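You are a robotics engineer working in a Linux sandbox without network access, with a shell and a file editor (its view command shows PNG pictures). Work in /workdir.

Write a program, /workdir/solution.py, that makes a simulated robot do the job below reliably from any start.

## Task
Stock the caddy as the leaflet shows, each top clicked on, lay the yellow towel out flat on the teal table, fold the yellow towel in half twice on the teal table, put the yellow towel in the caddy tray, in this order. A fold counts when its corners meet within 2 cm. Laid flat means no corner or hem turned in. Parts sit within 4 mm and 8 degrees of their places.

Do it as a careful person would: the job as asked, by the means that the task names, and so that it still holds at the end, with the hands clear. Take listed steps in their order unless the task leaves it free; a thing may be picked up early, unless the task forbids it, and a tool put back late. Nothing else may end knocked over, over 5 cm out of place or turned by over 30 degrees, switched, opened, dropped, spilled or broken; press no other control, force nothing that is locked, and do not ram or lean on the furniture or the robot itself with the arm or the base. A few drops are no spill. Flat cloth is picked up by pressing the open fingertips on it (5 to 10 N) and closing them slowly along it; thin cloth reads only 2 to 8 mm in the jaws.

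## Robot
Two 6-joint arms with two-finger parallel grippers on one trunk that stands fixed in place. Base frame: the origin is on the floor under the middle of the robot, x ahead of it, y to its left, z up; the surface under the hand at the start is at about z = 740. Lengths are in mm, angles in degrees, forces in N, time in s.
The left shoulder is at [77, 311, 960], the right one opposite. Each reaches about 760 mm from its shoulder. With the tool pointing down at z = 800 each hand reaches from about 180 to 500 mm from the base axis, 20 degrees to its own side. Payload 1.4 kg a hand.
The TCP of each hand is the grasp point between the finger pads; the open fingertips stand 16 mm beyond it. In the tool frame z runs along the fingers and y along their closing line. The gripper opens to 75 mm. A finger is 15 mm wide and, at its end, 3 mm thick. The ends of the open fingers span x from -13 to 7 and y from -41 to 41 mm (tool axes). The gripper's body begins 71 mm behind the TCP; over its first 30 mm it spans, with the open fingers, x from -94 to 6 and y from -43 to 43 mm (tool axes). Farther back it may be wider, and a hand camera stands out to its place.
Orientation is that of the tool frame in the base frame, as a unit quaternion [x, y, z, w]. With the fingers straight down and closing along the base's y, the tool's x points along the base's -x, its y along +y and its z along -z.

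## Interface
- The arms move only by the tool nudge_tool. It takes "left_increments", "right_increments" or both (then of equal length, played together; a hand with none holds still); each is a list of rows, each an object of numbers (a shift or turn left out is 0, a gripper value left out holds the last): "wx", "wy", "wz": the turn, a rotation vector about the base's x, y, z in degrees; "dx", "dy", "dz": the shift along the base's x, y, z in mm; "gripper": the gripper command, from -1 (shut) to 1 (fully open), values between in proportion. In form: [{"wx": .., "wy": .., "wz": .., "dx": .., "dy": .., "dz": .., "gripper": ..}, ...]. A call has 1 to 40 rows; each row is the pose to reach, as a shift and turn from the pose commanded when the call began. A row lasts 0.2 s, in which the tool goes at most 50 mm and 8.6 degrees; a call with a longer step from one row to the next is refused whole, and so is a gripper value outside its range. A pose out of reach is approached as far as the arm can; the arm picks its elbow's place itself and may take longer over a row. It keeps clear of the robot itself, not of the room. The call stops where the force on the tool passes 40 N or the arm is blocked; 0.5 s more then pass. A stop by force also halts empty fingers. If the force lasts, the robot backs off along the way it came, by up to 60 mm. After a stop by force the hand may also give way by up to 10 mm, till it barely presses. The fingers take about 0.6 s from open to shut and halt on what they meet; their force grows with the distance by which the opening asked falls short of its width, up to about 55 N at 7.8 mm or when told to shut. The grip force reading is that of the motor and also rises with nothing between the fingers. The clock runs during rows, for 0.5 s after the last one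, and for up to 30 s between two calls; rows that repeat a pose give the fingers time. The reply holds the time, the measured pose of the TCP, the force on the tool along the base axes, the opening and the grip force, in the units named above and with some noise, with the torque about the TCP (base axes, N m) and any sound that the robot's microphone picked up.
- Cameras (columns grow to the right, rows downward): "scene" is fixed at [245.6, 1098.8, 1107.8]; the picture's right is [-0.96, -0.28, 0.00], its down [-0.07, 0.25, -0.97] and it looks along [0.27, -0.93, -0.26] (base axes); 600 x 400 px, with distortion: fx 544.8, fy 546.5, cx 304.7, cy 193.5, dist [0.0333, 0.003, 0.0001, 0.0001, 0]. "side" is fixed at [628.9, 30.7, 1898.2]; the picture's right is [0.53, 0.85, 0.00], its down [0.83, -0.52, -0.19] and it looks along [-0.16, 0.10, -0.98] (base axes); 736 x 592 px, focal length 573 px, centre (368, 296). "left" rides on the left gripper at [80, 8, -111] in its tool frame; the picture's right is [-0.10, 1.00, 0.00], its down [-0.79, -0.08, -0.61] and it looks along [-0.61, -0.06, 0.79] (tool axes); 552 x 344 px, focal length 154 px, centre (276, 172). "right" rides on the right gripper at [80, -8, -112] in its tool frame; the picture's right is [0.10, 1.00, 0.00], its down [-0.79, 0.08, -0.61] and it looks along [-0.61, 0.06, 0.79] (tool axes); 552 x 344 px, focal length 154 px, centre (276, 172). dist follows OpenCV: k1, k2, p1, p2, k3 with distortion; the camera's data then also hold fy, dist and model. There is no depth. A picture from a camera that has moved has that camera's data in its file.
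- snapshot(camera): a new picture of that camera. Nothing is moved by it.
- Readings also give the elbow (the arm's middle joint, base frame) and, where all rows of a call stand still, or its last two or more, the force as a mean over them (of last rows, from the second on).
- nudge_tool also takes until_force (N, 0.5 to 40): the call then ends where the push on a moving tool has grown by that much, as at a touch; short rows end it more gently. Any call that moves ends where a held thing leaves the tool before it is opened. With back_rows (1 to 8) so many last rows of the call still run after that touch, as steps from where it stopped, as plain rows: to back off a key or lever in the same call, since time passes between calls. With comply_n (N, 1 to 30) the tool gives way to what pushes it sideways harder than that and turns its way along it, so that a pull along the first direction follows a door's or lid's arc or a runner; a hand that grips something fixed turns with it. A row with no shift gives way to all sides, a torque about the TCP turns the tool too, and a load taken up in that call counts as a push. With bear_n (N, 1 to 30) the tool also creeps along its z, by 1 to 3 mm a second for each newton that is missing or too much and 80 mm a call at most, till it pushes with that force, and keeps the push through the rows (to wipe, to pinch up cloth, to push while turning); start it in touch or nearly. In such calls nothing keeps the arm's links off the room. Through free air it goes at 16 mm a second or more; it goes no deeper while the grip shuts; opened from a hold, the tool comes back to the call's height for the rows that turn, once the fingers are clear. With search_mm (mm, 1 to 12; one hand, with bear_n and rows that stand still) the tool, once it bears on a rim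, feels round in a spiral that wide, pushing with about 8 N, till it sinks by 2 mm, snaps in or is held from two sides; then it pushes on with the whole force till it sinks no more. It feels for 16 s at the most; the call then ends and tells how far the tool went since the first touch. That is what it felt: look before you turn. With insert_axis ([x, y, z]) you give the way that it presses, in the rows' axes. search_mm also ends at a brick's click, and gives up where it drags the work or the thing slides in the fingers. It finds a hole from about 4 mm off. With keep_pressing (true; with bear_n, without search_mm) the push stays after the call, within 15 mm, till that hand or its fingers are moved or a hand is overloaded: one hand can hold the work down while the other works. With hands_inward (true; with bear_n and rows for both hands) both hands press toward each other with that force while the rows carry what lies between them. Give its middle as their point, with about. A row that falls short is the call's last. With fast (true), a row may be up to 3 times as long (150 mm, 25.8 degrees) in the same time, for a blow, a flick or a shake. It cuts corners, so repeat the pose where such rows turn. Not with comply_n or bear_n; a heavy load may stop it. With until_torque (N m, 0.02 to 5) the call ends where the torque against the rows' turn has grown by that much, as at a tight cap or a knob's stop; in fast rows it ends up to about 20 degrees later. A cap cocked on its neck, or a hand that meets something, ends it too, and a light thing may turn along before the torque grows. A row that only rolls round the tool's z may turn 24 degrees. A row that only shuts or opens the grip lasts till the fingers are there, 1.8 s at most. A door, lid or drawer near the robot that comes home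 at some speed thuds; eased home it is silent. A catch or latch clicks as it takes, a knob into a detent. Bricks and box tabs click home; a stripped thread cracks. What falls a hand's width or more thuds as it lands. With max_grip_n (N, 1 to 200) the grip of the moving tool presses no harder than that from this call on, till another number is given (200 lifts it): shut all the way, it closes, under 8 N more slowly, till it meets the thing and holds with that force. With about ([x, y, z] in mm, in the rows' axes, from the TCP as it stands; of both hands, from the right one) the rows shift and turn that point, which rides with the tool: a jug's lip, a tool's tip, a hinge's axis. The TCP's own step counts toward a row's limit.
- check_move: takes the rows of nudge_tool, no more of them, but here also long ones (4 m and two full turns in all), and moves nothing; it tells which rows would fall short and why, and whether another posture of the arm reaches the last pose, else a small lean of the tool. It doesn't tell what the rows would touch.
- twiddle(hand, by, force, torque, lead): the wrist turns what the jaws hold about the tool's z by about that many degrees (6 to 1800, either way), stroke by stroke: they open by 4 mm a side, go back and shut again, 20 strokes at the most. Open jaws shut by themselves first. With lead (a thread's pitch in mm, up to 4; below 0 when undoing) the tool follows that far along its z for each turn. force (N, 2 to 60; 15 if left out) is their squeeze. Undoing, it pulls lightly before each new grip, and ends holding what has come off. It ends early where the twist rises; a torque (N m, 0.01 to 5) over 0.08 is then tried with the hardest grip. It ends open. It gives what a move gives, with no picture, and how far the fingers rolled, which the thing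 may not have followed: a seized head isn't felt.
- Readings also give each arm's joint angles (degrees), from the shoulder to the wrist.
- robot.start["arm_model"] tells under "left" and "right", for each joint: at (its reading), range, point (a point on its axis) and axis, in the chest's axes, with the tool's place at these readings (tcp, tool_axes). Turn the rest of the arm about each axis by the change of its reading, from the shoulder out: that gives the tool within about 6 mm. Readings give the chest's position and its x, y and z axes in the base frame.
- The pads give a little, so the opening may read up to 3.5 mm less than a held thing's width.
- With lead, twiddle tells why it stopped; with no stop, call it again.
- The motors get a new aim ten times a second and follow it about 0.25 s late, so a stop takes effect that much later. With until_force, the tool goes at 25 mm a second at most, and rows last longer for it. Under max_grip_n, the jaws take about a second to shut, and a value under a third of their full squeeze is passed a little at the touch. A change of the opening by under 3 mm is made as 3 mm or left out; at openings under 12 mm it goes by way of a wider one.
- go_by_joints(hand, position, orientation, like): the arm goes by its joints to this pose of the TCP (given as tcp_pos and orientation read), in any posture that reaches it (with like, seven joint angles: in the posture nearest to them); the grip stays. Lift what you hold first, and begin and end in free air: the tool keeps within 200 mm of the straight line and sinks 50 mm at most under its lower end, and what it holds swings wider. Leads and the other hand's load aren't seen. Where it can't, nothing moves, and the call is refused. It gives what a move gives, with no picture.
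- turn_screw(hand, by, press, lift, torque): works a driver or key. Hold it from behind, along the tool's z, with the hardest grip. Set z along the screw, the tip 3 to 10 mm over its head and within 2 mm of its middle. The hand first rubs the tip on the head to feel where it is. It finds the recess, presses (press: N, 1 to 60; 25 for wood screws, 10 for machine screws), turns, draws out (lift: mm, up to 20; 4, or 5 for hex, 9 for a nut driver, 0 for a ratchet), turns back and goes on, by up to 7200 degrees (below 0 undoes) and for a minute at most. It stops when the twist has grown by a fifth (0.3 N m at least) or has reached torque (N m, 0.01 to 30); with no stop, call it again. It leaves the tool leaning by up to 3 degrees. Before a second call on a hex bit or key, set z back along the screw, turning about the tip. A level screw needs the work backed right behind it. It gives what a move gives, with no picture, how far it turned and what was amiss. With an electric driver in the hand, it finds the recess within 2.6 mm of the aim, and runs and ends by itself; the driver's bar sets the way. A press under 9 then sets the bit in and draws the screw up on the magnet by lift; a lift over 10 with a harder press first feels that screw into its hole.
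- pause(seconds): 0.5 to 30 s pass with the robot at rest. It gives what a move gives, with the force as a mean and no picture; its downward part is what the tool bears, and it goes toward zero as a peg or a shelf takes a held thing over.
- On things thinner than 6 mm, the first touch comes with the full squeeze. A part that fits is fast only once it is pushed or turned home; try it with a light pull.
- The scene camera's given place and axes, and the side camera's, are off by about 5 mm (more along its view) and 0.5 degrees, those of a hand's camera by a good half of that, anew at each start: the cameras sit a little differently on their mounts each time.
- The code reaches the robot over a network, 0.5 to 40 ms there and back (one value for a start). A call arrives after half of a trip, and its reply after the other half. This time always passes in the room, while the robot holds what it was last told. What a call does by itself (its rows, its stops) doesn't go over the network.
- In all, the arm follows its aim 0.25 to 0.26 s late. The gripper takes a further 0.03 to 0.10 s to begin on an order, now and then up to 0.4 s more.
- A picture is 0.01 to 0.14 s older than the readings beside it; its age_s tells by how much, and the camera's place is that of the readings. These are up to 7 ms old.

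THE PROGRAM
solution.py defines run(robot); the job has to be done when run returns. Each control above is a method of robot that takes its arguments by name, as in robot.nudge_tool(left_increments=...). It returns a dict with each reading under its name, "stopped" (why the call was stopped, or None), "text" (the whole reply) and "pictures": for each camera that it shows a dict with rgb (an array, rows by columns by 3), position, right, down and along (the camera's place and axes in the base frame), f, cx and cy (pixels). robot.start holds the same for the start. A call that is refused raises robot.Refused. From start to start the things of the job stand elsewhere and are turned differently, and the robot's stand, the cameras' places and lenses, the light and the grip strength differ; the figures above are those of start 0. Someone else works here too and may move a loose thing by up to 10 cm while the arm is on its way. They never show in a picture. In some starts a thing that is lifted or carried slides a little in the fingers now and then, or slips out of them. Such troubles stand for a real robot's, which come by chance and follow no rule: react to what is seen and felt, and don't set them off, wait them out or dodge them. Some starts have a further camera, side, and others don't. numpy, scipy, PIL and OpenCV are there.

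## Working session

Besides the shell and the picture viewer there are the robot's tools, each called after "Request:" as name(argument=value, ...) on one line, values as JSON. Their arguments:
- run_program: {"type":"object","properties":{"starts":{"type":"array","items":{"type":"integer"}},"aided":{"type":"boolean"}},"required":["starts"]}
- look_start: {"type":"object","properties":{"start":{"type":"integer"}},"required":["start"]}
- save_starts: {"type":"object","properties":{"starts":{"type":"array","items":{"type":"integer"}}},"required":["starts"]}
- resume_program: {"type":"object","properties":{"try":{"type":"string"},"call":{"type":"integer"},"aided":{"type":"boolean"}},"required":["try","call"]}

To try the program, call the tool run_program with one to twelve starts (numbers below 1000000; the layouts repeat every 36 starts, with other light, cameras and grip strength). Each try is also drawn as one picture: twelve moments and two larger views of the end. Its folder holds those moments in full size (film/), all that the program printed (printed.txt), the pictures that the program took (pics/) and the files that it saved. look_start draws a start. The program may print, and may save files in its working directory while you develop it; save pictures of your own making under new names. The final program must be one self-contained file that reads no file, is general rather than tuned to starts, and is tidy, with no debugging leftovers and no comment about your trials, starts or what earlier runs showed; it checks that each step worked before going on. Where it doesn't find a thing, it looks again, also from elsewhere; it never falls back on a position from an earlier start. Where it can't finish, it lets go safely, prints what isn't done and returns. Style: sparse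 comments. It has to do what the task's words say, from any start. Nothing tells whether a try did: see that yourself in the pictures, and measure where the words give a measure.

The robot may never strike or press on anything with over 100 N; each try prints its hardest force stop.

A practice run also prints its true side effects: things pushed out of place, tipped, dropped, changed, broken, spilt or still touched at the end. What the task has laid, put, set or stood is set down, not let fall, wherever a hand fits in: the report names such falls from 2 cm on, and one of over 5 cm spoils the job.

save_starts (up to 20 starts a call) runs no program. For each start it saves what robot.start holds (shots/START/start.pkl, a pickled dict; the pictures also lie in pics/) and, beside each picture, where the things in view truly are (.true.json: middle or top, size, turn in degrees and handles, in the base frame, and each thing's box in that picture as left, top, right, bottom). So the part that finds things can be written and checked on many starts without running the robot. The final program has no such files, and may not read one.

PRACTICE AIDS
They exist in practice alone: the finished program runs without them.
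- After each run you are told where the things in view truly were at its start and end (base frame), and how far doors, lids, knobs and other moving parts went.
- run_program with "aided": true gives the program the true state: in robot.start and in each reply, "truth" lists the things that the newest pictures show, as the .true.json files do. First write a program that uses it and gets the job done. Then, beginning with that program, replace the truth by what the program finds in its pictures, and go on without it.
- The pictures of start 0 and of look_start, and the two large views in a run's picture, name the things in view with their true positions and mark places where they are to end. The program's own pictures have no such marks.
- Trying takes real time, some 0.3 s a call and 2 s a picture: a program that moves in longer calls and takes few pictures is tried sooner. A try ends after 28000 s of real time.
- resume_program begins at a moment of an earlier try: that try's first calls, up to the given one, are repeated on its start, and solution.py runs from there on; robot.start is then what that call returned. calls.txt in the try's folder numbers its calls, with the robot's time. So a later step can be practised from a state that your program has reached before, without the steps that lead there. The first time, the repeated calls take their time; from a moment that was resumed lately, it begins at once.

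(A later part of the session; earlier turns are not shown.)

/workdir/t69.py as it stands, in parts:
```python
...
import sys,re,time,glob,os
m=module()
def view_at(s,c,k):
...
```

```bash
cd /workdir; sed -i 's/^m=module()$/m=module(); m.Part.toward=None; m.Part.axes=np.eye(3)/' t69.py; time python3 t69.py
```

```text
bottle [(0.0, 0.54, '4_start123'), (0.33, 0.73, '4_start149'), (0.76, 0.77, '4_start131'), (0.76, 0.79, '3_start94'), (0.76, 0.8, '4_start130'), (0.77, 0.76, '3_start100'), (0.78, 0.67, '3_start74')] ... (0.84, 0.85, '4_start120') 24
cap [(0.84, 1.0, '3_start85'), (0.86, 1.0, '4_start116'), (0.86, 1.0, '4_start146'), (0.87, 1.0, '3_start73'), (0.87, 1.0, '4_start145'), (0.87, 1.0, '4_start150'), (0.88, 1.0, '3_start77')] ... (0.93, 1.0, '3_start141') 22
applicator [(0.78, 0.96, '4_start120'), (0.83, 0.89, '3_start87'), (0.85, 0.96, '3_start74'), (0.86, 0.93, '3_start85'), (0.88, 0.83, '4_start150'), (0.88, 0.9, '3_start141'), (0.88, 0.93, '4_start130')] ... (0.93, 0.81, '4_start145') 22
grip [(0.93, 0.76, '3_start77'), (0.94, 0.91, '3_start80'), (0.95, 0.62, '3_start85'), (0.96, 0.85, '4_start145'), (0.96, 0.89, '3_start99'), (0.97, 0.85, '3_start76'), (0.97, 0.85, '3_start87')] ... (1.0, 0.93, '4_start150') 22
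tin [(0.67, 0.81, '3_start100'), (0.71, 0.72, '3_start85'), (0.72, 0.77, '3_start73'), (0.72, 0.78, '3_start141'), (0.72, 0.83, '3_start87'), (0.74, 0.69, '3_start99'), (0.76, 0.91, '4_start112')] ... (0.86, 0.87, '3_start77') 20
lid [(0.91, 0.84, '3_start85'), (0.93, 0.69, '4_start130'), (0.94, 0.73, '3_start79'), (0.94, 0.75, '4_start120'), (0.94, 0.92, '3_start74'), (0.94, 0.94, '4_start146'), (0.96, 0.77, '3_start80')] ... (0.98, 0.92, '3_start99') 19
real	0m7.645s
user	0m6.536s
sys	0m0.925s
```

```bash
cd /workdir; cat src/h_shape.py src/i_towel.py
```

```text
def sharpness(rays):
    """How finely a camera resolves the table at the ends of these rays; 1 from 300 mm straight above."""
    return -300 * rays[..., 2] / (rays ** 2).sum(-1)


def edge_beyond(views, ends, outward, height, scale):
    """How far outward of a line's two ends the views show the cloth's edge, judged from so far along it; else nan."""
    stations, found = line(*ends, 80, 0.01), []
    points = np.dstack([stations[:, None] + np.arange(-28, 48)[:, None] * outward, np.full((80, 76), TABLE + height)])
    for view in views:
        values, seen = view.read(np.dstack([view.warmth(), view.teal]), points)
        cloth, teal = (values[..., 0] > 0.5) & (seen > 0.8), (values[..., 1] > 0.5) & (seen > 0.8)
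        rows, steps = np.nonzero(cloth[:, :-9] & cloth[:, 3:-6] & ~cloth[:, 4:-5] & teal[:, 9:])
        found.append(np.c_[stations[rows], steps - 24.5, sharpness(points[rows, steps] - view.p)])
    found, offsets = np.vstack(found), []
    for end in ends:
        along, values = norm(found[:, :2] - end, axis=1) / scale, found[:, 2]
        J, weights = np.c_[np.ones(len(along)), along], np.exp(-along) * found[:, 3]
        fit = np.array([np.median(values) if len(values) else 0, 0])
        for spread in (12, 6, 3, 3):
            trust = weights / (1 + ((values - J @ fit) / spread) ** 2)
            fit = np.linalg.solve(J.T @ (J * trust[:, None]) + np.diag([1e-6, 0.05 * trust.sum() + 0.1]), J.T @ (trust * values))
        offsets.append(fit[0] if trust.sum() > 0.6 else np.nan)
    return np.array(offsets)


class Shape:
    """The towel's outline on the table, pieced together from several views."""

    SIDE = 332.0
    STEP = 2.0

    def __init__(self, views, grid, height=6.5):
        self.grid, points = grid, grid.points(height)
        total, weight, bare = 0.0, 1e-4, 0.0
        for view in views:
            warm, known = view.warmth(), cv2.dilate(np.maximum(view.teal, view.cloth()), disc(1))
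            values, seen = view.read(np.dstack([warm * known, known, cv2.erode(view.teal, disc(2))]), points)
            under, sure = view.read(np.dstack([warm * known, known]), grid.points(1))
            trust = seen * sharpness(points - view.p) ** 4
            cloth = np.minimum(values[..., 0], 1 - sure * (under[..., 1] - under[..., 0]))
            total, weight = total + trust * cloth, weight + trust * values[..., 1]
            bare = np.maximum(bare, values[..., 2] * (trust > 0.01))
        self.known = weight > 0.01
        self.cover = blur(total / weight * (1 - bare) * self.known, 0.7)
        count, labels, stats, _ = cv2.connectedComponentsWithStats(np.uint8(self.cover > 0.5))
        self.mask = np.zeros(labels.shape, np.uint8)
        self.area, self.outline = 0.0, np.zeros((0, 2))
        if count > 1:
            contours = cv2.findContours(np.uint8(labels == 1 + np.argmax(stats[1:, 4])), cv2.RETR_EXTERNAL,
                                        cv2.CHAIN_APPROX_NONE)[0]
            cv2.drawContours(self.mask, contours, 0, 1, -1)
            self.area = self.mask.sum() * grid.step ** 2
        if self.area > 1500:
            self.outline = self.trace(contours[0][:, 0, ::-1] * grid.step + grid.low)

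    @property
    def centre(self):
        return self.grid.xy[self.mask > 0].mean(0).astype(float)

    def hidden(self):
        """The points of the outline beyond which nothing was seen."""
        sure = cv2.erode(np.float32(self.known), disc(3), borderValue=0)
        return self.outline[sample(sure, self.grid.cells(self.outline) + 0.5) < 0.5]

    def agrees(self, view, xy):
        """Whether a new view shows the towel round that place as it was."""
        points = self.grid.points(3)[norm(self.grid.xy - xy, axis=2) < 110]
        inside = sample(blur(self.mask, 3), self.grid.cells(points[:, :2]) + 0.5)
        (teal, seen), cloth = view.read(view.teal, points), view.read(view.cloth(), points)[0]
        shares = [(seen * part * wrong).sum() / ((seen * part).sum() + 50)
                  for part, wrong in ((inside > 0.95, teal), (inside < 0.05, cloth))]
        note("agrees", np.array(shares) * 100)  #dev
        return shares[0] < 0.1 and shares[1] < 0.3

    def trace(self, cells):
        """The outline, anticlockwise and evenly spaced."""
        if cv2.contourArea(np.float32(cells), True) < 0:
            cells = cells[::-1]
        smooth = sum(np.roll(cells, k, 0) for k in range(-2, 3)) / 5
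        along = unit(np.roll(smooth, -1, 0) - np.roll(smooth, 1, 0))
        outward = np.c_[along[:, 1], -along[:, 0]]
        offsets = np.arange(-4, 5.1, 0.5)
        cover = sample(self.cover, self.grid.cells(smooth[:, None] + offsets[:, None] * outward[:, None]) + 0.5)
        points = smooth + (offsets[0] - 0.25 + 0.5 * (cover > 0.5).sum(1))[:, None] * outward
        points = np.r_[points, points[:1]]
        length = np.r_[0, np.cumsum(norm(np.diff(points, axis=0), axis=1))]
        stations = np.arange(0, length[-1], self.STEP)
        return np.c_[np.interp(stations, length, points[:, 0]), np.interp(stations, length, points[:, 1])]

    def run(self, index, way, longest=340.0):
        """The line along which the outline leaves a corner, and how far it keeps to a line."""
        points = self.outline[(index + way * np.arange(3, int(longest / self.STEP))) % len(self.outline)]
        centre = points[:14].mean(0)
        along = np.linalg.svd(points[:14] - centre)[2][0]
        along *= np.sign(along @ (points[13] - points[0]))
        count = 14
        while count < len(points):
            chord = unit(points[count] - points[0])
            if np.abs((points[:count] - points[0]) @ [chord[1], -chord[0]]).max() > 2.5 + 0.05 * count:
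                break
            count += 1
        return centre, along, self.STEP * (count + 2)

    def corners(self, widest=140.0):
        """The outline's convex corners, anticlockwise."""
        points, found = self.outline, []
        ahead, behind = (unit(np.roll(points, k, 0) - points) for k in (-10, 10))
        angles = np.degrees(np.arctan2(cross(ahead, behind), (ahead * behind).sum(1))) % 360
        least = np.min([np.roll(angles, k) for k in range(-10, 11)], axis=0)
        for index in np.nonzero((angles <= least) & (angles < widest))[0]:
            (a, onward, first), (b, back, second) = self.run(index, 1), self.run(index, -1)
            meet = a + onward * cross(b - a, back) / max(cross(onward, back), 0.1)
            found.append(Corner(meet if norm(meet - points[index]) < 7 else points[index], (onward, back),
                                (first, second), norm(meet - points[index]), index))
        return found

    def quad(self):
        """The four corners that span most of the outline."""
        quads = itertools.combinations(self.corners(), 4)
        return max(quads, key=lambda quad: cv2.contourArea(np.float32([c.xy for c in quad])), default=None)

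    def box(self):
        """The corners of the least rectangle round the outline."""
        points = cv2.boxPoints(cv2.minAreaRect(np.float32(self.outline))).astype(float) if len(self.outline) else []
        return [Corner(points[k - 1], unit(points[[k, k - 2]] - points[k - 1])) for k in range(len(points))]

    def measure(self):
        """The quad, its sides' lengths and how far the outline strays from it."""
        quad = self.quad()
        if quad is None:
            return None, np.zeros(4), np.inf
        points = np.array([corner.xy for corner in quad])
        polygon = np.float32(points)
        stray = max(abs(cv2.pointPolygonTest(polygon, tuple(point), True)) for point in self.outline)
        return quad, norm(np.roll(points, -1, 0) - points, axis=1), stray


class Corner:
    """A corner of the outline, with its two edges, how far they run straight and how much it is rounded off."""

    def __init__(self, xy, edges, lengths=(0, 0), blunt=0.0, index=0):
        self.xy, self.edges, self.lengths, self.blunt, self.index = xy, edges, lengths, blunt, index
        self.inward = unit(edges[0] + edges[1])
        self.angle = np.degrees(np.arccos(np.clip(edges[0] @ edges[1], -1, 1)))

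    @property
    def bite(self):
        """How deep to pinch it: a clean corner needs little, and then comes out of the jaws without creases."""
        return 29.0 if self.likeness > 0.6 and min(self.lengths) > 70 else 36.0

    @property
    def likeness(self):
        """How much it looks like one of the towel's own corners, from 0 to 1."""
        return np.exp(-((self.angle - 88) / 28) ** 2) * (0.6 + 0.4 * min(*self.lengths, 150) / 150)


def tip_of(R):
    """The way from the TCP to the lowest part of the fingertips."""
    x = np.clip(-1.5 - 40 * R[2, 0], -8, 5)
    return np.r_[(R @ [x, 0, TIP])[:2], min((R @ [edge, 0, TIP])[2] for edge in (-8, 5))]


def tip_pose(xy, height, R):
    return at_height(xy, height) - tip_of(R), R


def toward(R, way):
    """The jaws' closing line on the table, in the sense of that way, and shortened where it runs across it."""
    closing = unit(R[:2, 1])
    return closing * np.clip(2 * closing @ way, -1, 1)


class Grip:
    """A pinch at the cloth's rim: the outer finger sweeps the rim against the inner one, which stays at the anchor.

    On a pile of layers the hand leans by the pile's height, so that the outer finger still reaches the table.
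    At a level over the table it doesn't press, and takes only what lies higher.
    """

    PRESS = 7.0

    def __init__(self, corner, yaw, tilt, bite, pile=0.0, level=0.0):
        self.corner, self.yaw, self.tilt, self.pile, self.level = corner, yaw, tilt, pile, level
        self.way, self.aligned = toward(attitude(yaw), corner.inward), abs(heading(yaw + 90) @ corner.inward)
        self.bite = bite if self.aligned > 0.85 else max(bite, 34.0)
        gap = self.bite + 7
        self.opening = np.hypot(gap, pile)
        self.xy = corner.xy + (self.bite - gap / 2) * corner.inward
        self.anchor = self.xy + gap / 2 * self.way

    def at(self, xy, level=None):
        return Grip(Corner(xy, self.corner.edges), self.yaw, self.tilt, self.bite, self.pile, level or self.level)

    def attitude(self, lean):
        return swung(attitude(self.yaw, self.tilt), unit(self.way), lean)

    def pose(self, height=0.0, opening=None):
        """The tool's pose at that opening, with the outer fingertip at that height."""
        opening = self.opening if opening is None else opening
        lean = np.degrees(np.arcsin(self.pile / max(opening, 19)))
        across, rise = heading(lean)
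        height += self.level + (opening / 2 + 3) * rise
        return tip_pose(self.anchor - opening / 2 * across * self.way, height, self.attitude(lean))

    def steps(self):
        """Presses and shuts. On a pile the push helps the outer finger over the table, and eases off under the rim."""
        push = np.r_[0.22 * self.pile * self.way, -self.PRESS] * (self.level == 0)
        steps = [Step(*self.pose(), pace=4), Step(*self.pose(), force=push * UP, rows=3), Step(*self.pose(), force=push * UP, rows=2)]
        for width, ease in zip([*np.linspace(self.opening, 13, 5)[1:], 0.0], (0, 0.01, 0.03, 0.05, 0.06)):
            steps.append(Step(*self.pose(0, width), width, (1 - ease * self.pile) * push, rows=1 + (width > 0)))
        return steps


class Handler:
    """Looks at the towel, pinches it, carries it and lets it go."""

    def __init__(self, cell):
        self.cell, self.scene, self.rig = cell, cell.scene, cell.rig
        self.left, self.right = cell.arms
        self.shape, self.views = None, []
        self.last = self.scene.towel.corners.mean(0) if self.scene.towel else self.scene.caddy.xy - [0, 500]

    def outlook(self, arm, points, known, sides, other):
        """The free pose from which the camera shows most of what isn't known of the points, and what it adds."""
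        (shift, axes), options = arm.model.eye(), []
        for dx, dy, height in itertools.product((-240, -170, -100, -30), sides, (200, 270)):
            spot = np.maximum(points[:, :2].mean(0) + [dx, dy * arm.sign], [215, -700])
            for turned, tilt in itertools.product(range(-90, 91, 30), (-18, 0, 18, 36)):
                p, R = at_height(spot, height), attitude(arm.radial(spot) + turned, tilt)
                rays = points - p - R @ shift
                u, v, depth = (rays @ R @ axes).T
                sight = (abs(u) < 1.65 * depth) & (abs(v) < depth) & ((abs(u) > 0.75 * depth) | (v < -0.22 * depth))
                gain = sight * ~Trunk.hides(p + R @ shift, rays) * sharpness(rays) ** 2
                options.append((np.exp(-4 * (known + gain)).mean() + abs(turned) / 3000, p, R, gain))
        for _, p, R, gain in sorted(options, key=lambda option: option[0])[:200]:
            if (arm.model.reaches(p, R, 50) and clearance([(p, R)], OPEN, self.scene.obstacles()) > 25
                    and all(apart(arm.model.body(p, R), body) > 50 for body in other)):
                return (p, R), gain
        return None, 0.0

    def views_of(self, xy, sides=(130, 220)):
        """New views of these places on the table, by both hands where they can."""
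        points, goals, known = np.c_[xy, np.full(len(xy), TABLE)], {}, 0.0
        first = self.cell.nearest_arm(xy.mean(0))
        for arm in (first, self.cell.other(first)):
            goal, gain = self.outlook(arm, points, known, sides, [hand.model.body(*goals[hand]) for hand in goals])
            known = known + gain
            if goal:
                goals[arm] = goal
            else:
                self.cell.park(arm)
        if goals:
            self.cell.go_together(goals)
        return [self.snap(arm) for arm in goals]

    def snap(self, arm):
        view = arm.snap()
        self.scene.register(view)
        return view

    def look(self, reach=200):
        """Finds the towel's whole outline."""
        home = self.scene.caddy.xy - [0, 380]
        for xy in (self.last, home, home - [0, 300], home + [150, -150], self.last):
            grid = Grid(xy - 400, xy + 400, 2)
            self.views = self.views_of(xy + Grid((-reach, -reach), (reach + 1, reach + 1), reach / 4).xy.reshape(-1, 2))
            for more in range(3, -1, -1):
                shape = Shape(self.views, grid)
                if shape.area < 6000 or self.scene.caddy.local(at_height(shape.centre, 0))[1] > -Caddy.HALF[1]:
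                    break
                self.shape, self.last, self.scene.towel = shape, shape.centre, Heap(shape.outline)
                hidden = shape.hidden()
                hidden = hidden[hidden[:, 0] > self.cell.near_edge() + 8]
                if len(hidden) < 8 or not more:
                    show(self, "shape")  #dev
                    return shape
                beyond = hidden[::3] + 50 * unit(hidden[::3] - shape.centre)
                self.views += self.views_of(np.r_[hidden[::3], beyond], (-100, 0, 130, 220))
        raise Failure("the towel is not to be found")

    def grips(self, arm, corner, bite, least=0.0, wanted=None, pile=0.0, tilts=(0, 10, 18, 25, 31, 37, 43, 47)):
        """Ways to pinch a corner, as (cost, grip), the cheapest first."""
        radial, found = arm.radial(corner.xy), []
        obstacles = self.scene.obstacles(self.scene.towel)
        if corner.xy[0] < self.cell.near_edge() + 6:
            return []
        for yaw in bearing(corner.inward) + np.arange(0, 360, 15):
            turned, options = wrap(yaw - radial), []
            for tilt in tilts if abs(turned) < 100 and Grip(corner, yaw, 0, bite).aligned >= least else ():
                grip = Grip(corner, radial + turned, tilt, bite, pile)
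                bend = arm.model.bend(*grip.pose())
                room = bend > 24 and min(clearance([grip.pose()], grip.opening, obstacles), clearance(
                    [arm.model.command(*grip.pose(), -grip.PRESS * UP)], grip.opening, [Trunk], table=False) - 7)
                if room > 5:
                    options.append((0.4 * abs(tilt - tilts[0]) + 0.8 * max(52 - bend, 0) + 0.3 * max(25 - room, 0), grip))
                    if bend > 52:
                        break
            if options:
                cost, grip = min(options, key=lambda option: option[0])
                twist = 0 if wanted is None else max(abs(wrap(yaw - wanted)) - 55, 0) / 4
                found.append((cost + abs(turned) / 25 + 25 * max(0.93 - grip.aligned, 0) + twist, grip))
        return sorted(found, key=lambda item: item[0])

    def pair(self, corners, wanted):
        """The best grips of both hands on two corners, and their cost."""
        options = [[(cost, grip, np.vstack([arm.model.body(*grip.pose(height, 0)) for height in (0, 70)]))
                    for cost, grip in self.grips(arm, corner, corner.bite, 0.8 * (corner.angle > 125), wanted)]
                   for arm, corner in zip(self.cell.arms, corners)]
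        for left, right in sorted(itertools.product(*options), key=lambda two: two[0][0] + two[1][0]):
            if apart(left[2], right[2]) > 50:
                return left[0] + right[0], {self.left: left[1], self.right: right[1]}
        return np.inf, None

    def approach(self, grips, refine=None):
        """Brings the open fingers over the grips and looks again. Returns the grips as they are then, or None."""
        goals = {arm: arm.raised(*grip.pose(), TABLE + 100, 0) for arm, grip in grips.items()}
        if None in goals.values() or self.cell.go_together(goals):
            return None
        views = [self.snap(arm) for arm in grips]
        if not all(self.shape.agrees(view, grip.xy) for view, grip in zip(views, grips.values())):
            return None
        shape = Shape(self.views + views, self.shape.grid)
        corners = refine(shape) if refine else shape.corners(165)
        for arm, grip in grips.items():
            nearest = min(corners, key=lambda corner: norm(corner.xy - grip.corner.xy), default=grip.corner)
            note("take", arm.side, "yaw", int(grip.yaw), "tilt", grip.tilt, "al", grip.aligned, "bite", grip.bite, grip.corner.xy, "moved", nearest.xy - grip.corner.xy, "angle", int(nearest.angle), true_corner(self, nearest.xy))  #dev
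            grips[arm] = grip.at(nearest.xy) if norm(nearest.xy - grip.corner.xy) < 25 else grip
            arm.trust_readings()
        self.rig.move({arm: [Step(*goals[arm], grip.opening), Step(*grip.pose(14 + grip.pile), pace=14)]
                       for arm, grip in grips.items()})
        return grips

    def shut(self, grips):
        """Pinches the cloth and lifts it a little; tells whether it is held."""
        for arm in grips:
            arm.trust_readings()
        self.rig.move({arm: grip.steps() for arm, grip in grips.items()}, rest=2)
        note("shut", [(arm.width, arm.pose()[0] - grip.pose(0, 0)[0], arm.force[2]) for arm, grip in grips.items()])  #dev
        self.rig.move({arm: [Step(*grip.pose(0, 0), 0.0, rows=2), Step(*grip.pose(14, 0), pace=7)] for arm, grip in grips.items()})
        held(self, grips, "taken")  #dev
        if self.holds(grips):
            return True
        self.let_go({arm: -grip.corner.inward for arm, grip in grips.items()})
        return False

    def take(self, grips, refine=None):
        """Returns the grips as they were made, or None with the hands empty."""
        grips = self.approach(grips, refine)
        return grips if grips and self.shut(grips) else None

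    def take_one(self, arm, options, refine=None):
        self.cell.park(self.cell.other(arm))
        grips = options and self.take({arm: options[0][1]}, refine)
        return grips[arm] if grips else None

    @staticmethod
    def holds(arms):
        return all(arm.width > 0.4 and arm.asked < 20 for arm in arms)

    def posture(self, arm, xy, height, yaw):
        """The most upright pose that has the fingertips there without stretching the arm."""
        radial, options = arm.radial(xy), []
        upright = attitude(radial + np.clip(wrap(yaw - radial), -104, 104))
        for swing in range(0, int(min(47 + height / 6, 85)), 3):
            pose = tip_pose(xy, height, arm.swung(upright, xy, swing))
            options.append((min(arm.model.bend(*pose), 48), swing, pose))
            if options[-1][0] == 48:
                break
        note("UNREACHED", arm.side, xy, height) if max(option[0] for option in options) < 20 else None  #dev
        return max(options, key=lambda option: option[:2])[2]

    def room(self, poses, opening=34.0):
        return clearance(poses, opening, self.scene.obstacles(self.scene.towel))

    def course(self, arm, places):
        """Poses through (xy, height, yaw) places, with the hand turned aside where it would come near something."""
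        options = []
        for aside in (0, 25, -25, 50, -50):
            poses = [self.posture(arm, xy, height, yaw + aside * min(2.5 * (k + 1) / len(places), 1))
                     for k, (xy, height, yaw) in enumerate(places)]
            options.append((self.room(poses) - abs(aside) / 10, poses))
            if self.room(poses) > 20:
                break
        note("course", arm.side, [round(option[0]) for option in options]) if len(options) > 1 else None  #dev
        return max(options, key=lambda option: option[0])[1]

    def carry(self, courses, pace=22.0, rest=1):
        """Takes the hands through their poses; tells whether the cloth is still held."""
        stopped = self.rig.move({arm: [Step(*pose, pace=pace) for pose in poses] for arm, poses in courses.items()}, rest)
        return self.holds(courses) and not stopped

    def steer(self, paths, pace=22.0, rest=1):
        return self.carry({arm: self.course(arm, places) for arm, places in paths.items()}, pace, rest)

    def tip(self, arm):
        p, R = arm.pose()
        return p + tip_of(R)

    def let_go(self, ways, stroke=0.0, opening=32.0):
        """Opens with the inner finger at rest; that finger then strokes the rim flat, the way the rim points."""
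        plans = {}
        for arm, way in ways.items():
            p, R = arm.pose()
            arm.trust_readings()
            opened = p + np.r_[(opening - arm.width) / 2 * toward(R, way), 1 + opening / 2 * abs(R[2, 1])]
            end = opened + np.r_[stroke * way, 0]
            plans[arm] = [Step(opened, R, opening), Step(opened, R), Step(end, R, pace=6), Step(end + 22 * UP, R, pace=8),
                          Step(*(arm.raised(end, R, end[2] + 70, 0) or (end + 40 * UP, R)), pace=20)]
        self.rig.move(plans, rest=0)

    def slip_off(self, arm, way, slope=0.35, opening=40.0):
        """Lets go with a leaning hand: the upper finger opens, and the lower one is drawn out that way."""
        p, R = arm.pose()
        arm.trust_readings()
        opened = p + (opening - arm.width) / 2 * R[:, 1] * np.sign(R[2, 1])
        out = opened + 32 * np.r_[way, slope]
        arm.move(Step(opened, R, opening, rows=3), Step(opened, R), Step(out, R, pace=6), Step(out + 60 * UP, R, pace=15), rest=0)

    def abandon(self, arms):
        """Lowers what is still held onto the table with one hand, and lets go."""
        note("ABANDON", [(arm.side, arm.width) for arm in arms])  #dev
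        holding = [arm for arm in arms if self.holds([arm])][-1:]
        free = {arm: heading(0) for arm in arms if arm not in holding}
        if free:
            self.let_go(free)
        for arm in holding:
            self.cell.park(self.cell.other(arm))
            tip, yaw = self.tip(arm), bearing(arm.pose()[1][:, 1]) - 90
            xy = np.array([max(tip[0], self.cell.near_edge() + 150), min(tip[1], self.scene.caddy.xy[1] - 280)])
            self.steer({arm: [(xy, max(tip[2] - TABLE, 30), yaw), (xy + [60, 0], 15, yaw)]})
            self.let_go({arm: heading(0)})
            self.last = xy
```

```bash
cd /workdir; cat src/j_fold.py
```

```text
class Folder(Handler):
    """Lays the towel flat, folds it twice and puts it in the tray."""

    SHORT = 16.0
    # The fingertips' x, y and height from the tray's middle, and the hand's lean and tilt.
    STOWING = [(55, -55, 270, 5, 15), (55, -74, 195, 5, 15), (15, -78, 160, 5, 10), (-35, -78, 125, 5, 5), (-48, -61, 103, 12, 0),
               (-48, -18, 85, 25, -5), (-48, 22, 55, 37, -5), (-48, 45, 24, 39, -5)]

    def __init__(self, cell):
        super().__init__(cell)
        self.dropped, self.near_misses = np.zeros((0, 2)), 0

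    def run(self):
        folds, tries = 0, 0
        for count in range(40):
            if count > 11: break  #dev
            checkpoint(self, "pass")  #dev
            self.look(160 if folds else 200)
            tries += 1
            if self.is_flat() and self.fold_once():
                folds, tries, self.near_misses = 1, 0, 0
            elif folds and tries < 6 and self.is_folded(1):
                if not self.draw_aside():
                    folds = 2
                    self.fold_again()
            elif folds == 2 and tries < 9 and self.is_folded(2):
                if self.stow() and self.is_stowed():
                    return
            else:
                if folds: break  #dev
                folds = 0
                if not (self.is_folded(1, 35) or self.is_folded(2, 35)) or not self.peel():
                    self.improve()
        raise Failure("the towel would not come out right")

    def bounds(self):
        """How far left the towel may lie, and the x of its far hem when it is laid out."""
        far = max(self.cell.near_edge() + Shape.SIDE + 24, 600.0)
        limit = min(self.scene.caddy.world([[-113, -148, 0], [113, -148, 0]])[:, 1].min() - 45, 100)
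        while self.scene.leaflet and self.scene.leaflet.gap(at_height((far - 20, limit), 0)) < 75:
            limit -= 5
        return limit, far

    def is_flat(self):
        quad, sides, stray = self.shape.measure()
        note("flat?", sides, "stray", stray, "area", self.shape.area / Shape.SIDE ** 2, quad and np.array([c.angle for c in quad]))  #dev
        return np.abs(sides - 328).max() < 18 and stray < 12.5 and self.shape.area > 0.955 * Shape.SIDE ** 2

    def is_folded(self, folds, slack=0):
        """Whether the outline is that of the towel folded so often; layers that miss each other make it larger."""
        box = np.array([corner.xy for corner in self.shape.box()])
        sides = np.sort(norm(box[:2] - box[1:3], axis=1))
        note("folded?", folds, sides, "fill %.3f" % (self.shape.area / sides.prod())) if not slack else None  #dev
        slack += 14  #dev
        return (np.abs(sides - ((168, 334) if folds == 1 else (168, 173))) < 13 + slack).all() and (
            self.shape.area > (0.92 - slack / 300) * sides.prod())

    def promise(self, a, b):
        """How likely two corners of the outline are the ends of one hem, and a hem that wasn't just tried."""
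        count, distance = len(self.shape.outline), norm(a.xy - b.xy)
        rim = Shape.STEP * min((a.index - b.index) % count, (b.index - a.index) % count)
        straight = np.exp(-((distance - Shape.SIDE) / 20) ** 2 - ((rim - distance) / 20) ** 2)
        again = all((norm(self.dropped - corner.xy, axis=1) < 70).any() for corner in (a, b))
        return (a.likeness + b.likeness + 0.8 * min(distance / Shape.SIDE, 1) + straight * a.likeness * b.likeness
                - max(rim - Shape.SIDE - 30, 0) / 150 - max(distance - Shape.SIDE - 15, 0) / 40 - 0.8 * again)

    def improve(self):
        shape, (limit, far) = self.shape, self.bounds()
        corners = shape.corners(160)
        pairs = sorted(((self.promise(*two), two) for two in itertools.combinations(corners, 2)
                        if norm(two[0].xy - two[1].xy) > 120), key=lambda item: -item[0])
        shift = np.array([far - 170 - shape.centre[0], limit - shape.outline[:, 1].max()])
        options = []
        for promise, two in pairs[:6]:
            if options and promise < max(option[0] for option in options):
                break
            left, right = sorted(two, key=lambda corner: -corner.xy[1])
            if left.xy[1] - right.xy[1] > max(0.34 * norm(left.xy - right.xy), 90):
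                cost, grips = self.pair((left, right), bearing(left.xy - right.xy) - 90)
                note("pair", promise, left.xy, right.xy, cost)  #dev
                if grips:
                    options.append((promise - cost / 100 - 0.15 * (not self.trails(grips)), grips))
        merit, grips = max(options, key=lambda option: option[0], default=(-9, None))
        self.dropped = np.zeros((0, 2))
        if grips and merit > pairs[0][0] - 0.6:
            self.hang_out(grips)
        elif norm(shift) > 60:
            self.drag(sorted(corners, key=lambda corner: 0.5 * max(corner.angle - 100, 0) - corner.xy @ unit(shift)), shift)
        elif grips:
            self.hang_out(grips)
        else:
            arm, grip = self.take_any(sorted(corners, key=lambda corner: -corner.likeness))
            if grip:
                self.spill(arm, grip)

    def take_any(self, corners, shift=0.0):
        """Pinches the first of these corners that a hand reaches."""
        for corner in corners:
            options = [(cost + norm(corner.xy + shift - arm.model.base[:2]) / 20, arm, grip) for arm in self.cell.arms
                       for cost, grip in self.grips(arm, corner, corner.bite, 0.8 * (corner.angle > 125))[:1]]
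            if options:
                cost, arm, grip = min(options, key=lambda option: option[0])
                return arm, self.take_one(arm, [(cost, grip)])
        raise Failure("the towel is out of reach")

    def drag(self, corners, shift):
        arm, grip = self.take_any(corners, shift)
        note("drag", arm.side, grip and grip.xy, shift)  #dev
        if grip:
            end = grip.xy + shift
            self.steer({arm: [(xy, 18, grip.yaw) for xy in line(grip.anchor, end, 5)[1:]] + [(end, 7, grip.yaw)]})
            self.let_go({arm: -grip.corner.inward})
            self.last = self.last + shift

    def peel(self):
        """Opens a folded towel: skims it lower and lower till the uppermost corner is caught, and hangs it by that."""
        corner = self.loose_corner(self.shape)
        options = self.grips(self.right, corner, 40, 0.6)
        for level in (22, 16, 9, 5)[2 * (self.shape.area > 0.4 * Shape.SIDE ** 2):]:
            note("peel", level)  #dev
            grip = self.take_one(self.right, [(cost, grip.at(corner.xy, level)) for cost, grip in options[:1]])
            if grip:
                self.spill(self.right, grip)
                return True
        return False

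    def spill(self, arm, grip):
        """Lifts the towel with one hand till it hangs free, and trails it down onto the table."""
        limit, far = self.bounds()
        start, end = np.array([(far - 200, limit - 165 - 110 * arm.sign), (far - 200, limit - 165 + 130 * arm.sign)])
        places = [(grip.xy, 200), (grip.xy, 350), (grip.xy, 460), (start, 460), (start, 350)]
        places += [(xy, height) for xy, height in zip(line(start, end, 5)[1:], (260, 170, 80, 8))]
        if self.steer({arm: [(xy, height, grip.yaw) for xy, height in places]}):
            self.let_go({arm: unit(end - start)}, 15)
        else:
            self.abandon([arm])
        self.last = (start + end) / 2

    def trails(self, grips):
        """Whether the cloth lies on the robot's side of the hands, once these are side by side."""
        left, right = grips[self.left].corner, grips[self.right].corner
        return cross(left.xy - right.xy, left.inward + right.inward) > 0

    def hang_out(self, grips):
        """Lifts the towel with both hands, draws it taut between them and drags it down onto the table.

        A curled hem tucks itself under each time, so where little is amiss every third drag goes the other way.
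        """
        grips = self.take(grips)
        if grips is None:
            return
        self.near_misses = (self.near_misses + 1) * (self.shape.area > 0.85 * Shape.SIDE ** 2)
        left, right = grips[self.left].anchor, grips[self.right].anchor
        middle, span, across = (left + right) / 2, norm(left - right), bearing(left - right)
        turned, (limit, far) = wrap(90 - across), self.bounds()

        def places(stations):
            return {arm: [(np.array(centre) + arm.sign * width / 2 * heading(across + share * turned), height,
                           grips[arm].yaw + share * turned) for centre, width, height, share in stations] for arm in grips}

        top = np.array([far - 290, limit - Shape.SIDE / 2])
        rise = [(middle + t * (top - middle), span, height, t) for t, height in ((0, 60), (0.25, 170), (0.6, 290), (1, 370))]
        good = self.steer(places(rise), 28)
        for _ in range(9):
            if not good:
                break
            asked = span + 22
            top[1] = limit - 20 - max(asked, 290) / 2
            good = self.steer(places([(top, asked, 370, 1)]), 12, 2)
            span = norm(self.tip(self.left) - self.tip(self.right))
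            if span < asked - 9:
                break
        note("stretch", asked, span, self.left.force, self.right.force) if good else None  #dev
        held(self, grips, "taut")  #dev
        y, drop = top[1], 325 if span < 360 else 255
        contrary = self.near_misses > 0 and self.near_misses % 3 == 0
        way = 1 if span < 360 and self.trails(grips) != contrary else -1
        start, end = (max(far - 410, 215), far - 22) if way > 0 else (far - 270 + drop, far - 318)
        stations = [((start, y), span, drop + 12, 1)]
        stations += [((x, y), span, height, 1) for x, height in line((start, drop + 12), (end - 35 * way, 25), 7)[1:]]
        note("lay", way, start, end)  #dev
        if good and self.steer(places(stations[:1]), 22, 3) and self.steer(places(stations[1:] + [((end, y), span, 7, 1)]), 20):
            held(self, grips, "laid")  #dev
            self.dropped = np.array([self.tip(arm)[:2] for arm in grips])
            self.let_go({arm: unit(np.array([way * (span < 360), arm.sign])) for arm in grips}, 18)
            self.last = np.array([end - way * drop * 0.45, y])
        else:
            self.abandon(grips)

    @staticmethod
    def arch(rim, anchor, goal, height):
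        """The way of a fold that lays the rim onto the goal, and the fingertips' path as (progress, xy, height)."""
        way = unit(goal - rim)
        end = anchor + 2 * ((rim + goal) / 2 - anchor) @ way * way
        apex = 0.42 * norm(end - anchor)
        return way, [(t, anchor + t * (end - anchor), max(rise * apex, height))
                     for t, rise in ((0.1, 0.3), (0.3, 0.72), (0.45, 1), (0.55, 1), (0.75, 0.65), (0.95, 0.25), (1, 0))]

    def turn_over(self, arm, grip, goal):
        """The poses that fold a gripped corner onto the goal, and the way that corner then points."""
        way, path = self.arch(grip.corner.xy, grip.anchor, goal, 13)
        twist, options = np.clip(grip.yaw + 2 * wrap(bearing(way) - grip.yaw - 90, 180), -108, 108) - grip.yaw, []
        for share in (1, 0.75, 0.5, 0.25, 0):
            poses = [self.posture(arm, xy, height, grip.yaw + share * twist * min(1.2 * t, 1)) for t, xy, height in path]
            options.append((min(self.room(poses[4:] + [(poses[-1][0] + np.r_[25 * way, -7], poses[-1][1])]), 22), share, poses))
            if options[-1][0] == 22:
                break
        note("arch", arm.side, "twist", twist, share, 0, "end", path[-1][1])  #dev
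        return max(options)[2], 2 * (grip.corner.inward @ way) * way - grip.corner.inward

    def fold_once(self):
        """Folds the far hem onto the near one. Returns False where the towel doesn't lie right for that.

        The upper half is laid a little to the left, as it will be the inner one of the second fold.
        """
        quad = self.shape.quad()
        k = int(np.argmax([quad[k].xy[0] + quad[k - 1].xy[0] for k in range(4)]))
        far, near = (quad[k], quad[k - 1]), np.array([quad[k - 3].xy, quad[k - 2].xy])
        yaw, away = bearing(far[0].xy - far[1].xy) - 90, heading(bearing(near[0] - near[1]) - 90)
        grips = self.pair(far, yaw)[1]
        note("fold plans", yaw, bool(grips), near[:, 0] - self.cell.near_edge())  #dev
        if not grips or abs(yaw) > 15 or near[:, 0].min() < max(self.cell.near_edge() + 8, 230):
            return False
        if self.take(grips):
            ways = self.lay_over(grips, near, away)
            if ways:
                held(self, grips, "over")  #dev
                self.let_go(ways)
                self.last = (self.last + near.mean(0)) / 2
            else:
                self.abandon(grips)
        return True

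    def lay_over(self, grips, near, away):
        """Lays the upper half down, and again till the crease is midway, since the pinches take up more or less cloth.

        It is lifted each time, as it would else drag the lower half along, and taken right back where it went too far.
        Returns the ways the corners point.
        """
        short, dragged = np.full(2, self.SHORT), np.full(2, 2.0)
        back, first = {arm: [] for arm in grips}, 0
        for _ in range(4):
            arches = {arm: self.turn_over(arm, grips[arm], goal + gap * away + [0, 6]) for arm, goal, gap in zip(grips, near, short)}
            if not self.carry({arm: back[arm] + poses[first:] for arm, (poses, _) in arches.items()}, 16, 2):
                return None
            views = [self.snap(arm) for arm in grips]
            hem, crease = edge_beyond(views, near, -away, 5, 25), edge_beyond(views, near + 163 * away, away, 12, 110)
            dragged = np.where(np.isnan(hem), dragged, hem)
            lack = 2 * (np.where(np.isnan(crease), crease[::-1], crease) + dragged) + [6, 0]
            lack = np.where(np.isnan(lack), short, lack)
            note("lay over", short, "hem", hem, "crease", crease, "lack", lack)  #dev
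            held(self, [], "laid over")  #dev
            if -11 < lack.min() and lack.max() < 8:
                break
            first = 4 if lack.min() > -11 else 0
            short = short - np.clip(0.75 * lack, -20, 25)
            back = {arm: poses[first:6][::-1] + [grips[arm].pose(14, 0)] * (first == 0) for arm, (poses, _) in arches.items()}
        return {arm: way for arm, (_, way) in arches.items()}

    @staticmethod
    def ends(shape, aside=0.0):
        """Places on the right and on the left end of the strip, so far from their middles toward its far side."""
        box = shape.box()
        middles = sorted(((a.xy + b.xy) / 2 for a, b in zip(box, box[1:] + box[:1])), key=lambda xy: xy[1])[::3]
        across = heading(bearing(middles[1] - middles[0]) - 90)
        return [Corner(xy + aside * across, [heading(bearing(across) + way * k) for k in (1, 179)])
                for xy, way in zip(middles, (1, -1))]

    def take_end(self, aside):
        options = self.grips(self.right, self.ends(self.shape, aside)[0], 44, 0.99, pile=4.5, tilts=(10, 18, 25, 0))
        return self.take_one(self.right, options, lambda shape: self.ends(shape, aside))

    def draw_aside(self):
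        """Draws the strip to where the hands have room for the second fold. Returns False where it lies there."""
        right, left = self.ends(self.shape)
        shift = np.array([395, min(self.scene.caddy.xy[1] - 295, -148)]) - left.xy
        if shift[1] > -18:
            return False
        shift[0] = np.clip(shift[0], shift[1] / 2, -shift[1] / 2)
        grip = self.take_end(np.clip(120 * cross(left.inward, shift) / (left.inward @ shift), -48, 48))
        note("aside", left.xy, shift, bearing(right.inward))  #dev
        if grip:
            self.last = self.last + shift
            if self.carry({self.right: [tip_pose(grip.anchor + t * shift, 12, grip.attitude(14 + 16 * t)) for t in (0.3, 0.6, 1)]}, 18):
                self.slip_off(self.right, left.inward, opening=32)
            else:
                self.abandon([self.right])
        return True

    def fold_again(self):
        """Folds the strip's right end onto its left one.

        The hand holds it nearer to the loose corners, which would else flop over; the crease is stiffer.
        """
        checkpoint(self, "fold again")  #dev
        pose = self.cell.vantage(self.left, self.ends(self.shape, -25)[1].xy, 170)
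        if pose and not self.cell.go(self.left, *pose, OPEN):
            self.views.append(self.snap(self.left))
            self.shape = Shape(self.views, self.shape.grid)
            show(self, "closer")  #dev
        arm, goal = self.right, self.ends(self.shape, -25)[1].xy
        grip = self.take_end(-25)
        if grip is None:
            return
        way, path = self.arch(grip.anchor - 29 * grip.corner.inward, grip.anchor, goal + [3, 6], 13)
        poses = [tip_pose(xy, height, grip.attitude(14 - 59 * min(1.2 * t, 1))) for t, xy, height in path]
        note("bends", [int(arm.model.bend(*pose)) for pose in poses], self.room(poses), "goal", goal, "end", path[-1][1])  #dev
        if not self.carry({arm: poses}, 14):
            return self.abandon([arm])
        held(self, [arm], "over")  #dev
        self.slip_off(arm, way)
        self.last = goal - Shape.SIDE / 4 * way

    @staticmethod
    def loose_corner(shape):
        return max(shape.box(), key=lambda corner: corner.xy[1] - corner.xy[0])

    def left_hem(self, shape):
        """The place on the folded towel's left hems that is next to its loose corners."""
        corner = self.loose_corner(shape)
        inward, hem = sorted(corner.edges, key=lambda edge: edge[1])
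        return [Corner(corner.xy + 35 * hem, [heading(bearing(inward) + k) for k in (-89, 89)])]

    def into_tray(self):
        """Poses that sweep the hanging towel into the tray and lay it down from right to left, the same side up."""
        caddy, poses = self.scene.caddy, []
        yaw = np.degrees(caddy.pose[2])
        for x, y, height, lean, tilt in self.STOWING:
            xy = caddy.world(Caddy.TRAY + np.array([x, y, 0]))[:2]
            options = [tip_pose(xy, height, swung(attitude(yaw, tilt + more), heading(yaw - 90), lean))
                       for more in (0, -4, 5, -8, 10, 15, 20)]
            poses.append(max(options, key=lambda pose: min(self.left.model.bend(*pose), 45) + 4 * min(self.room([pose], 12), 12)))
        if min(self.left.model.bend(*pose) for pose in poses) < 20 or self.room(poses, 12) < 3:
            raise Failure("the tray is out of reach")
        return poses, heading(yaw + 90)

    def stow(self):
        """Lifts the folded towel next to its corners, so that they stay together, and lays it into the tray.

        Returns whether it was lifted.
        """
        checkpoint(self, "stow")  #dev
        arm = self.left
        options = self.grips(arm, self.left_hem(self.shape)[0], 55, 0.99, pile=12, tilts=(10, 16, 22, 28))
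        grip = self.take_one(arm, options, self.left_hem)
        if grip is None:
            return False
        lift = [tip_pose(grip.anchor + shift, height, grip.attitude(lean))
                for shift, height, lean in (((8, -8), 70, 38), ((15, -5), 150, 32), ((15, 40), 230, 30))]
        p, R = self.into_tray()[0][0]
        lift += [self.posture(arm, (x, y), 325, yaw)
                 for x, y, yaw in line([*grip.anchor + [15, 70], grip.yaw], [*p[:2], bearing(R[:, 1]) - 90], 8)]
        if not self.carry({arm: lift + [(p, R)]}, 20, 3):
            self.abandon([arm])
            return True
        self.cell.recheck_caddy(self.snap(arm))
        held(self, [arm], "carried")  #dev
        down, way = self.into_tray()
        note("bends", [int(arm.model.bend(*pose)) for pose in lift + down], self.room(down, 12), bearing(way))  #dev
        self.carry({arm: down}, 14)
        held(self, [arm], "in tray")  #dev
        self.slip_off(arm, way, 1.0)
        return True

    def on_caddy(self):
        """The places on the caddy that the towel covers, counted from the tray's middle, and the area there."""
        caddy = self.scene.caddy
        tray = caddy.world(Caddy.TRAY)[:2]
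        self.cell.park(self.right)
        self.views = []
        for shift, turned in (((-20, -10), 0), ((0, 30), -30)):
            pose = self.cell.vantage(self.left, tray + shift, 200, turned)
            if pose and not self.cell.go(self.left, *pose, OPEN):
                self.views.append(self.snap(self.left))
        grid = Grid(tray - 220, tray + 220, 3)
        yellow, seen = grid.average(self.views, lambda view: view.shade("yellow"), 30, 0.02)
        covered = cv2.morphologyEx(np.uint8((yellow > 0.5 * seen) & (seen > 0.5)), cv2.MORPH_OPEN, disc(2)) > 0
        self.last = tray; show(self, "end")  #dev
        return (caddy.local(grid.points(0)[covered]) - Caddy.TRAY)[:, :2], covered.sum() * grid.step ** 2

    def is_stowed(self):
        """Whether the towel lies folded in the tray. Where it lies there otherwise, it is taken out again."""
        for _ in range(3):
            places, area = self.on_caddy()
            aside = np.abs(places).max(1, initial=0)
            note("stowed?", area ** 0.5, np.percentile(places, [1, 99], axis=0).T if area else "")  #dev
            if 135 ** 2 < area < 198 ** 2 and np.mean(aside < 116) > 0.97:
                return True
            return True  #dev
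            if np.sum(aside < 65) < 100:
                break
            xy = self.scene.caddy.world(np.r_[np.median(places[aside < 65], axis=0), 0] + Caddy.TRAY)[:2]
            grip = Grip(Corner(xy + [0, 20], (heading(-45), heading(-135))), 0, 20, 45)
            if not self.cell.go(self.left, *grip.pose(70), grip.opening) and self.shut({self.left: grip}):
                self.spill(self.left, grip)
                break
        return False
```

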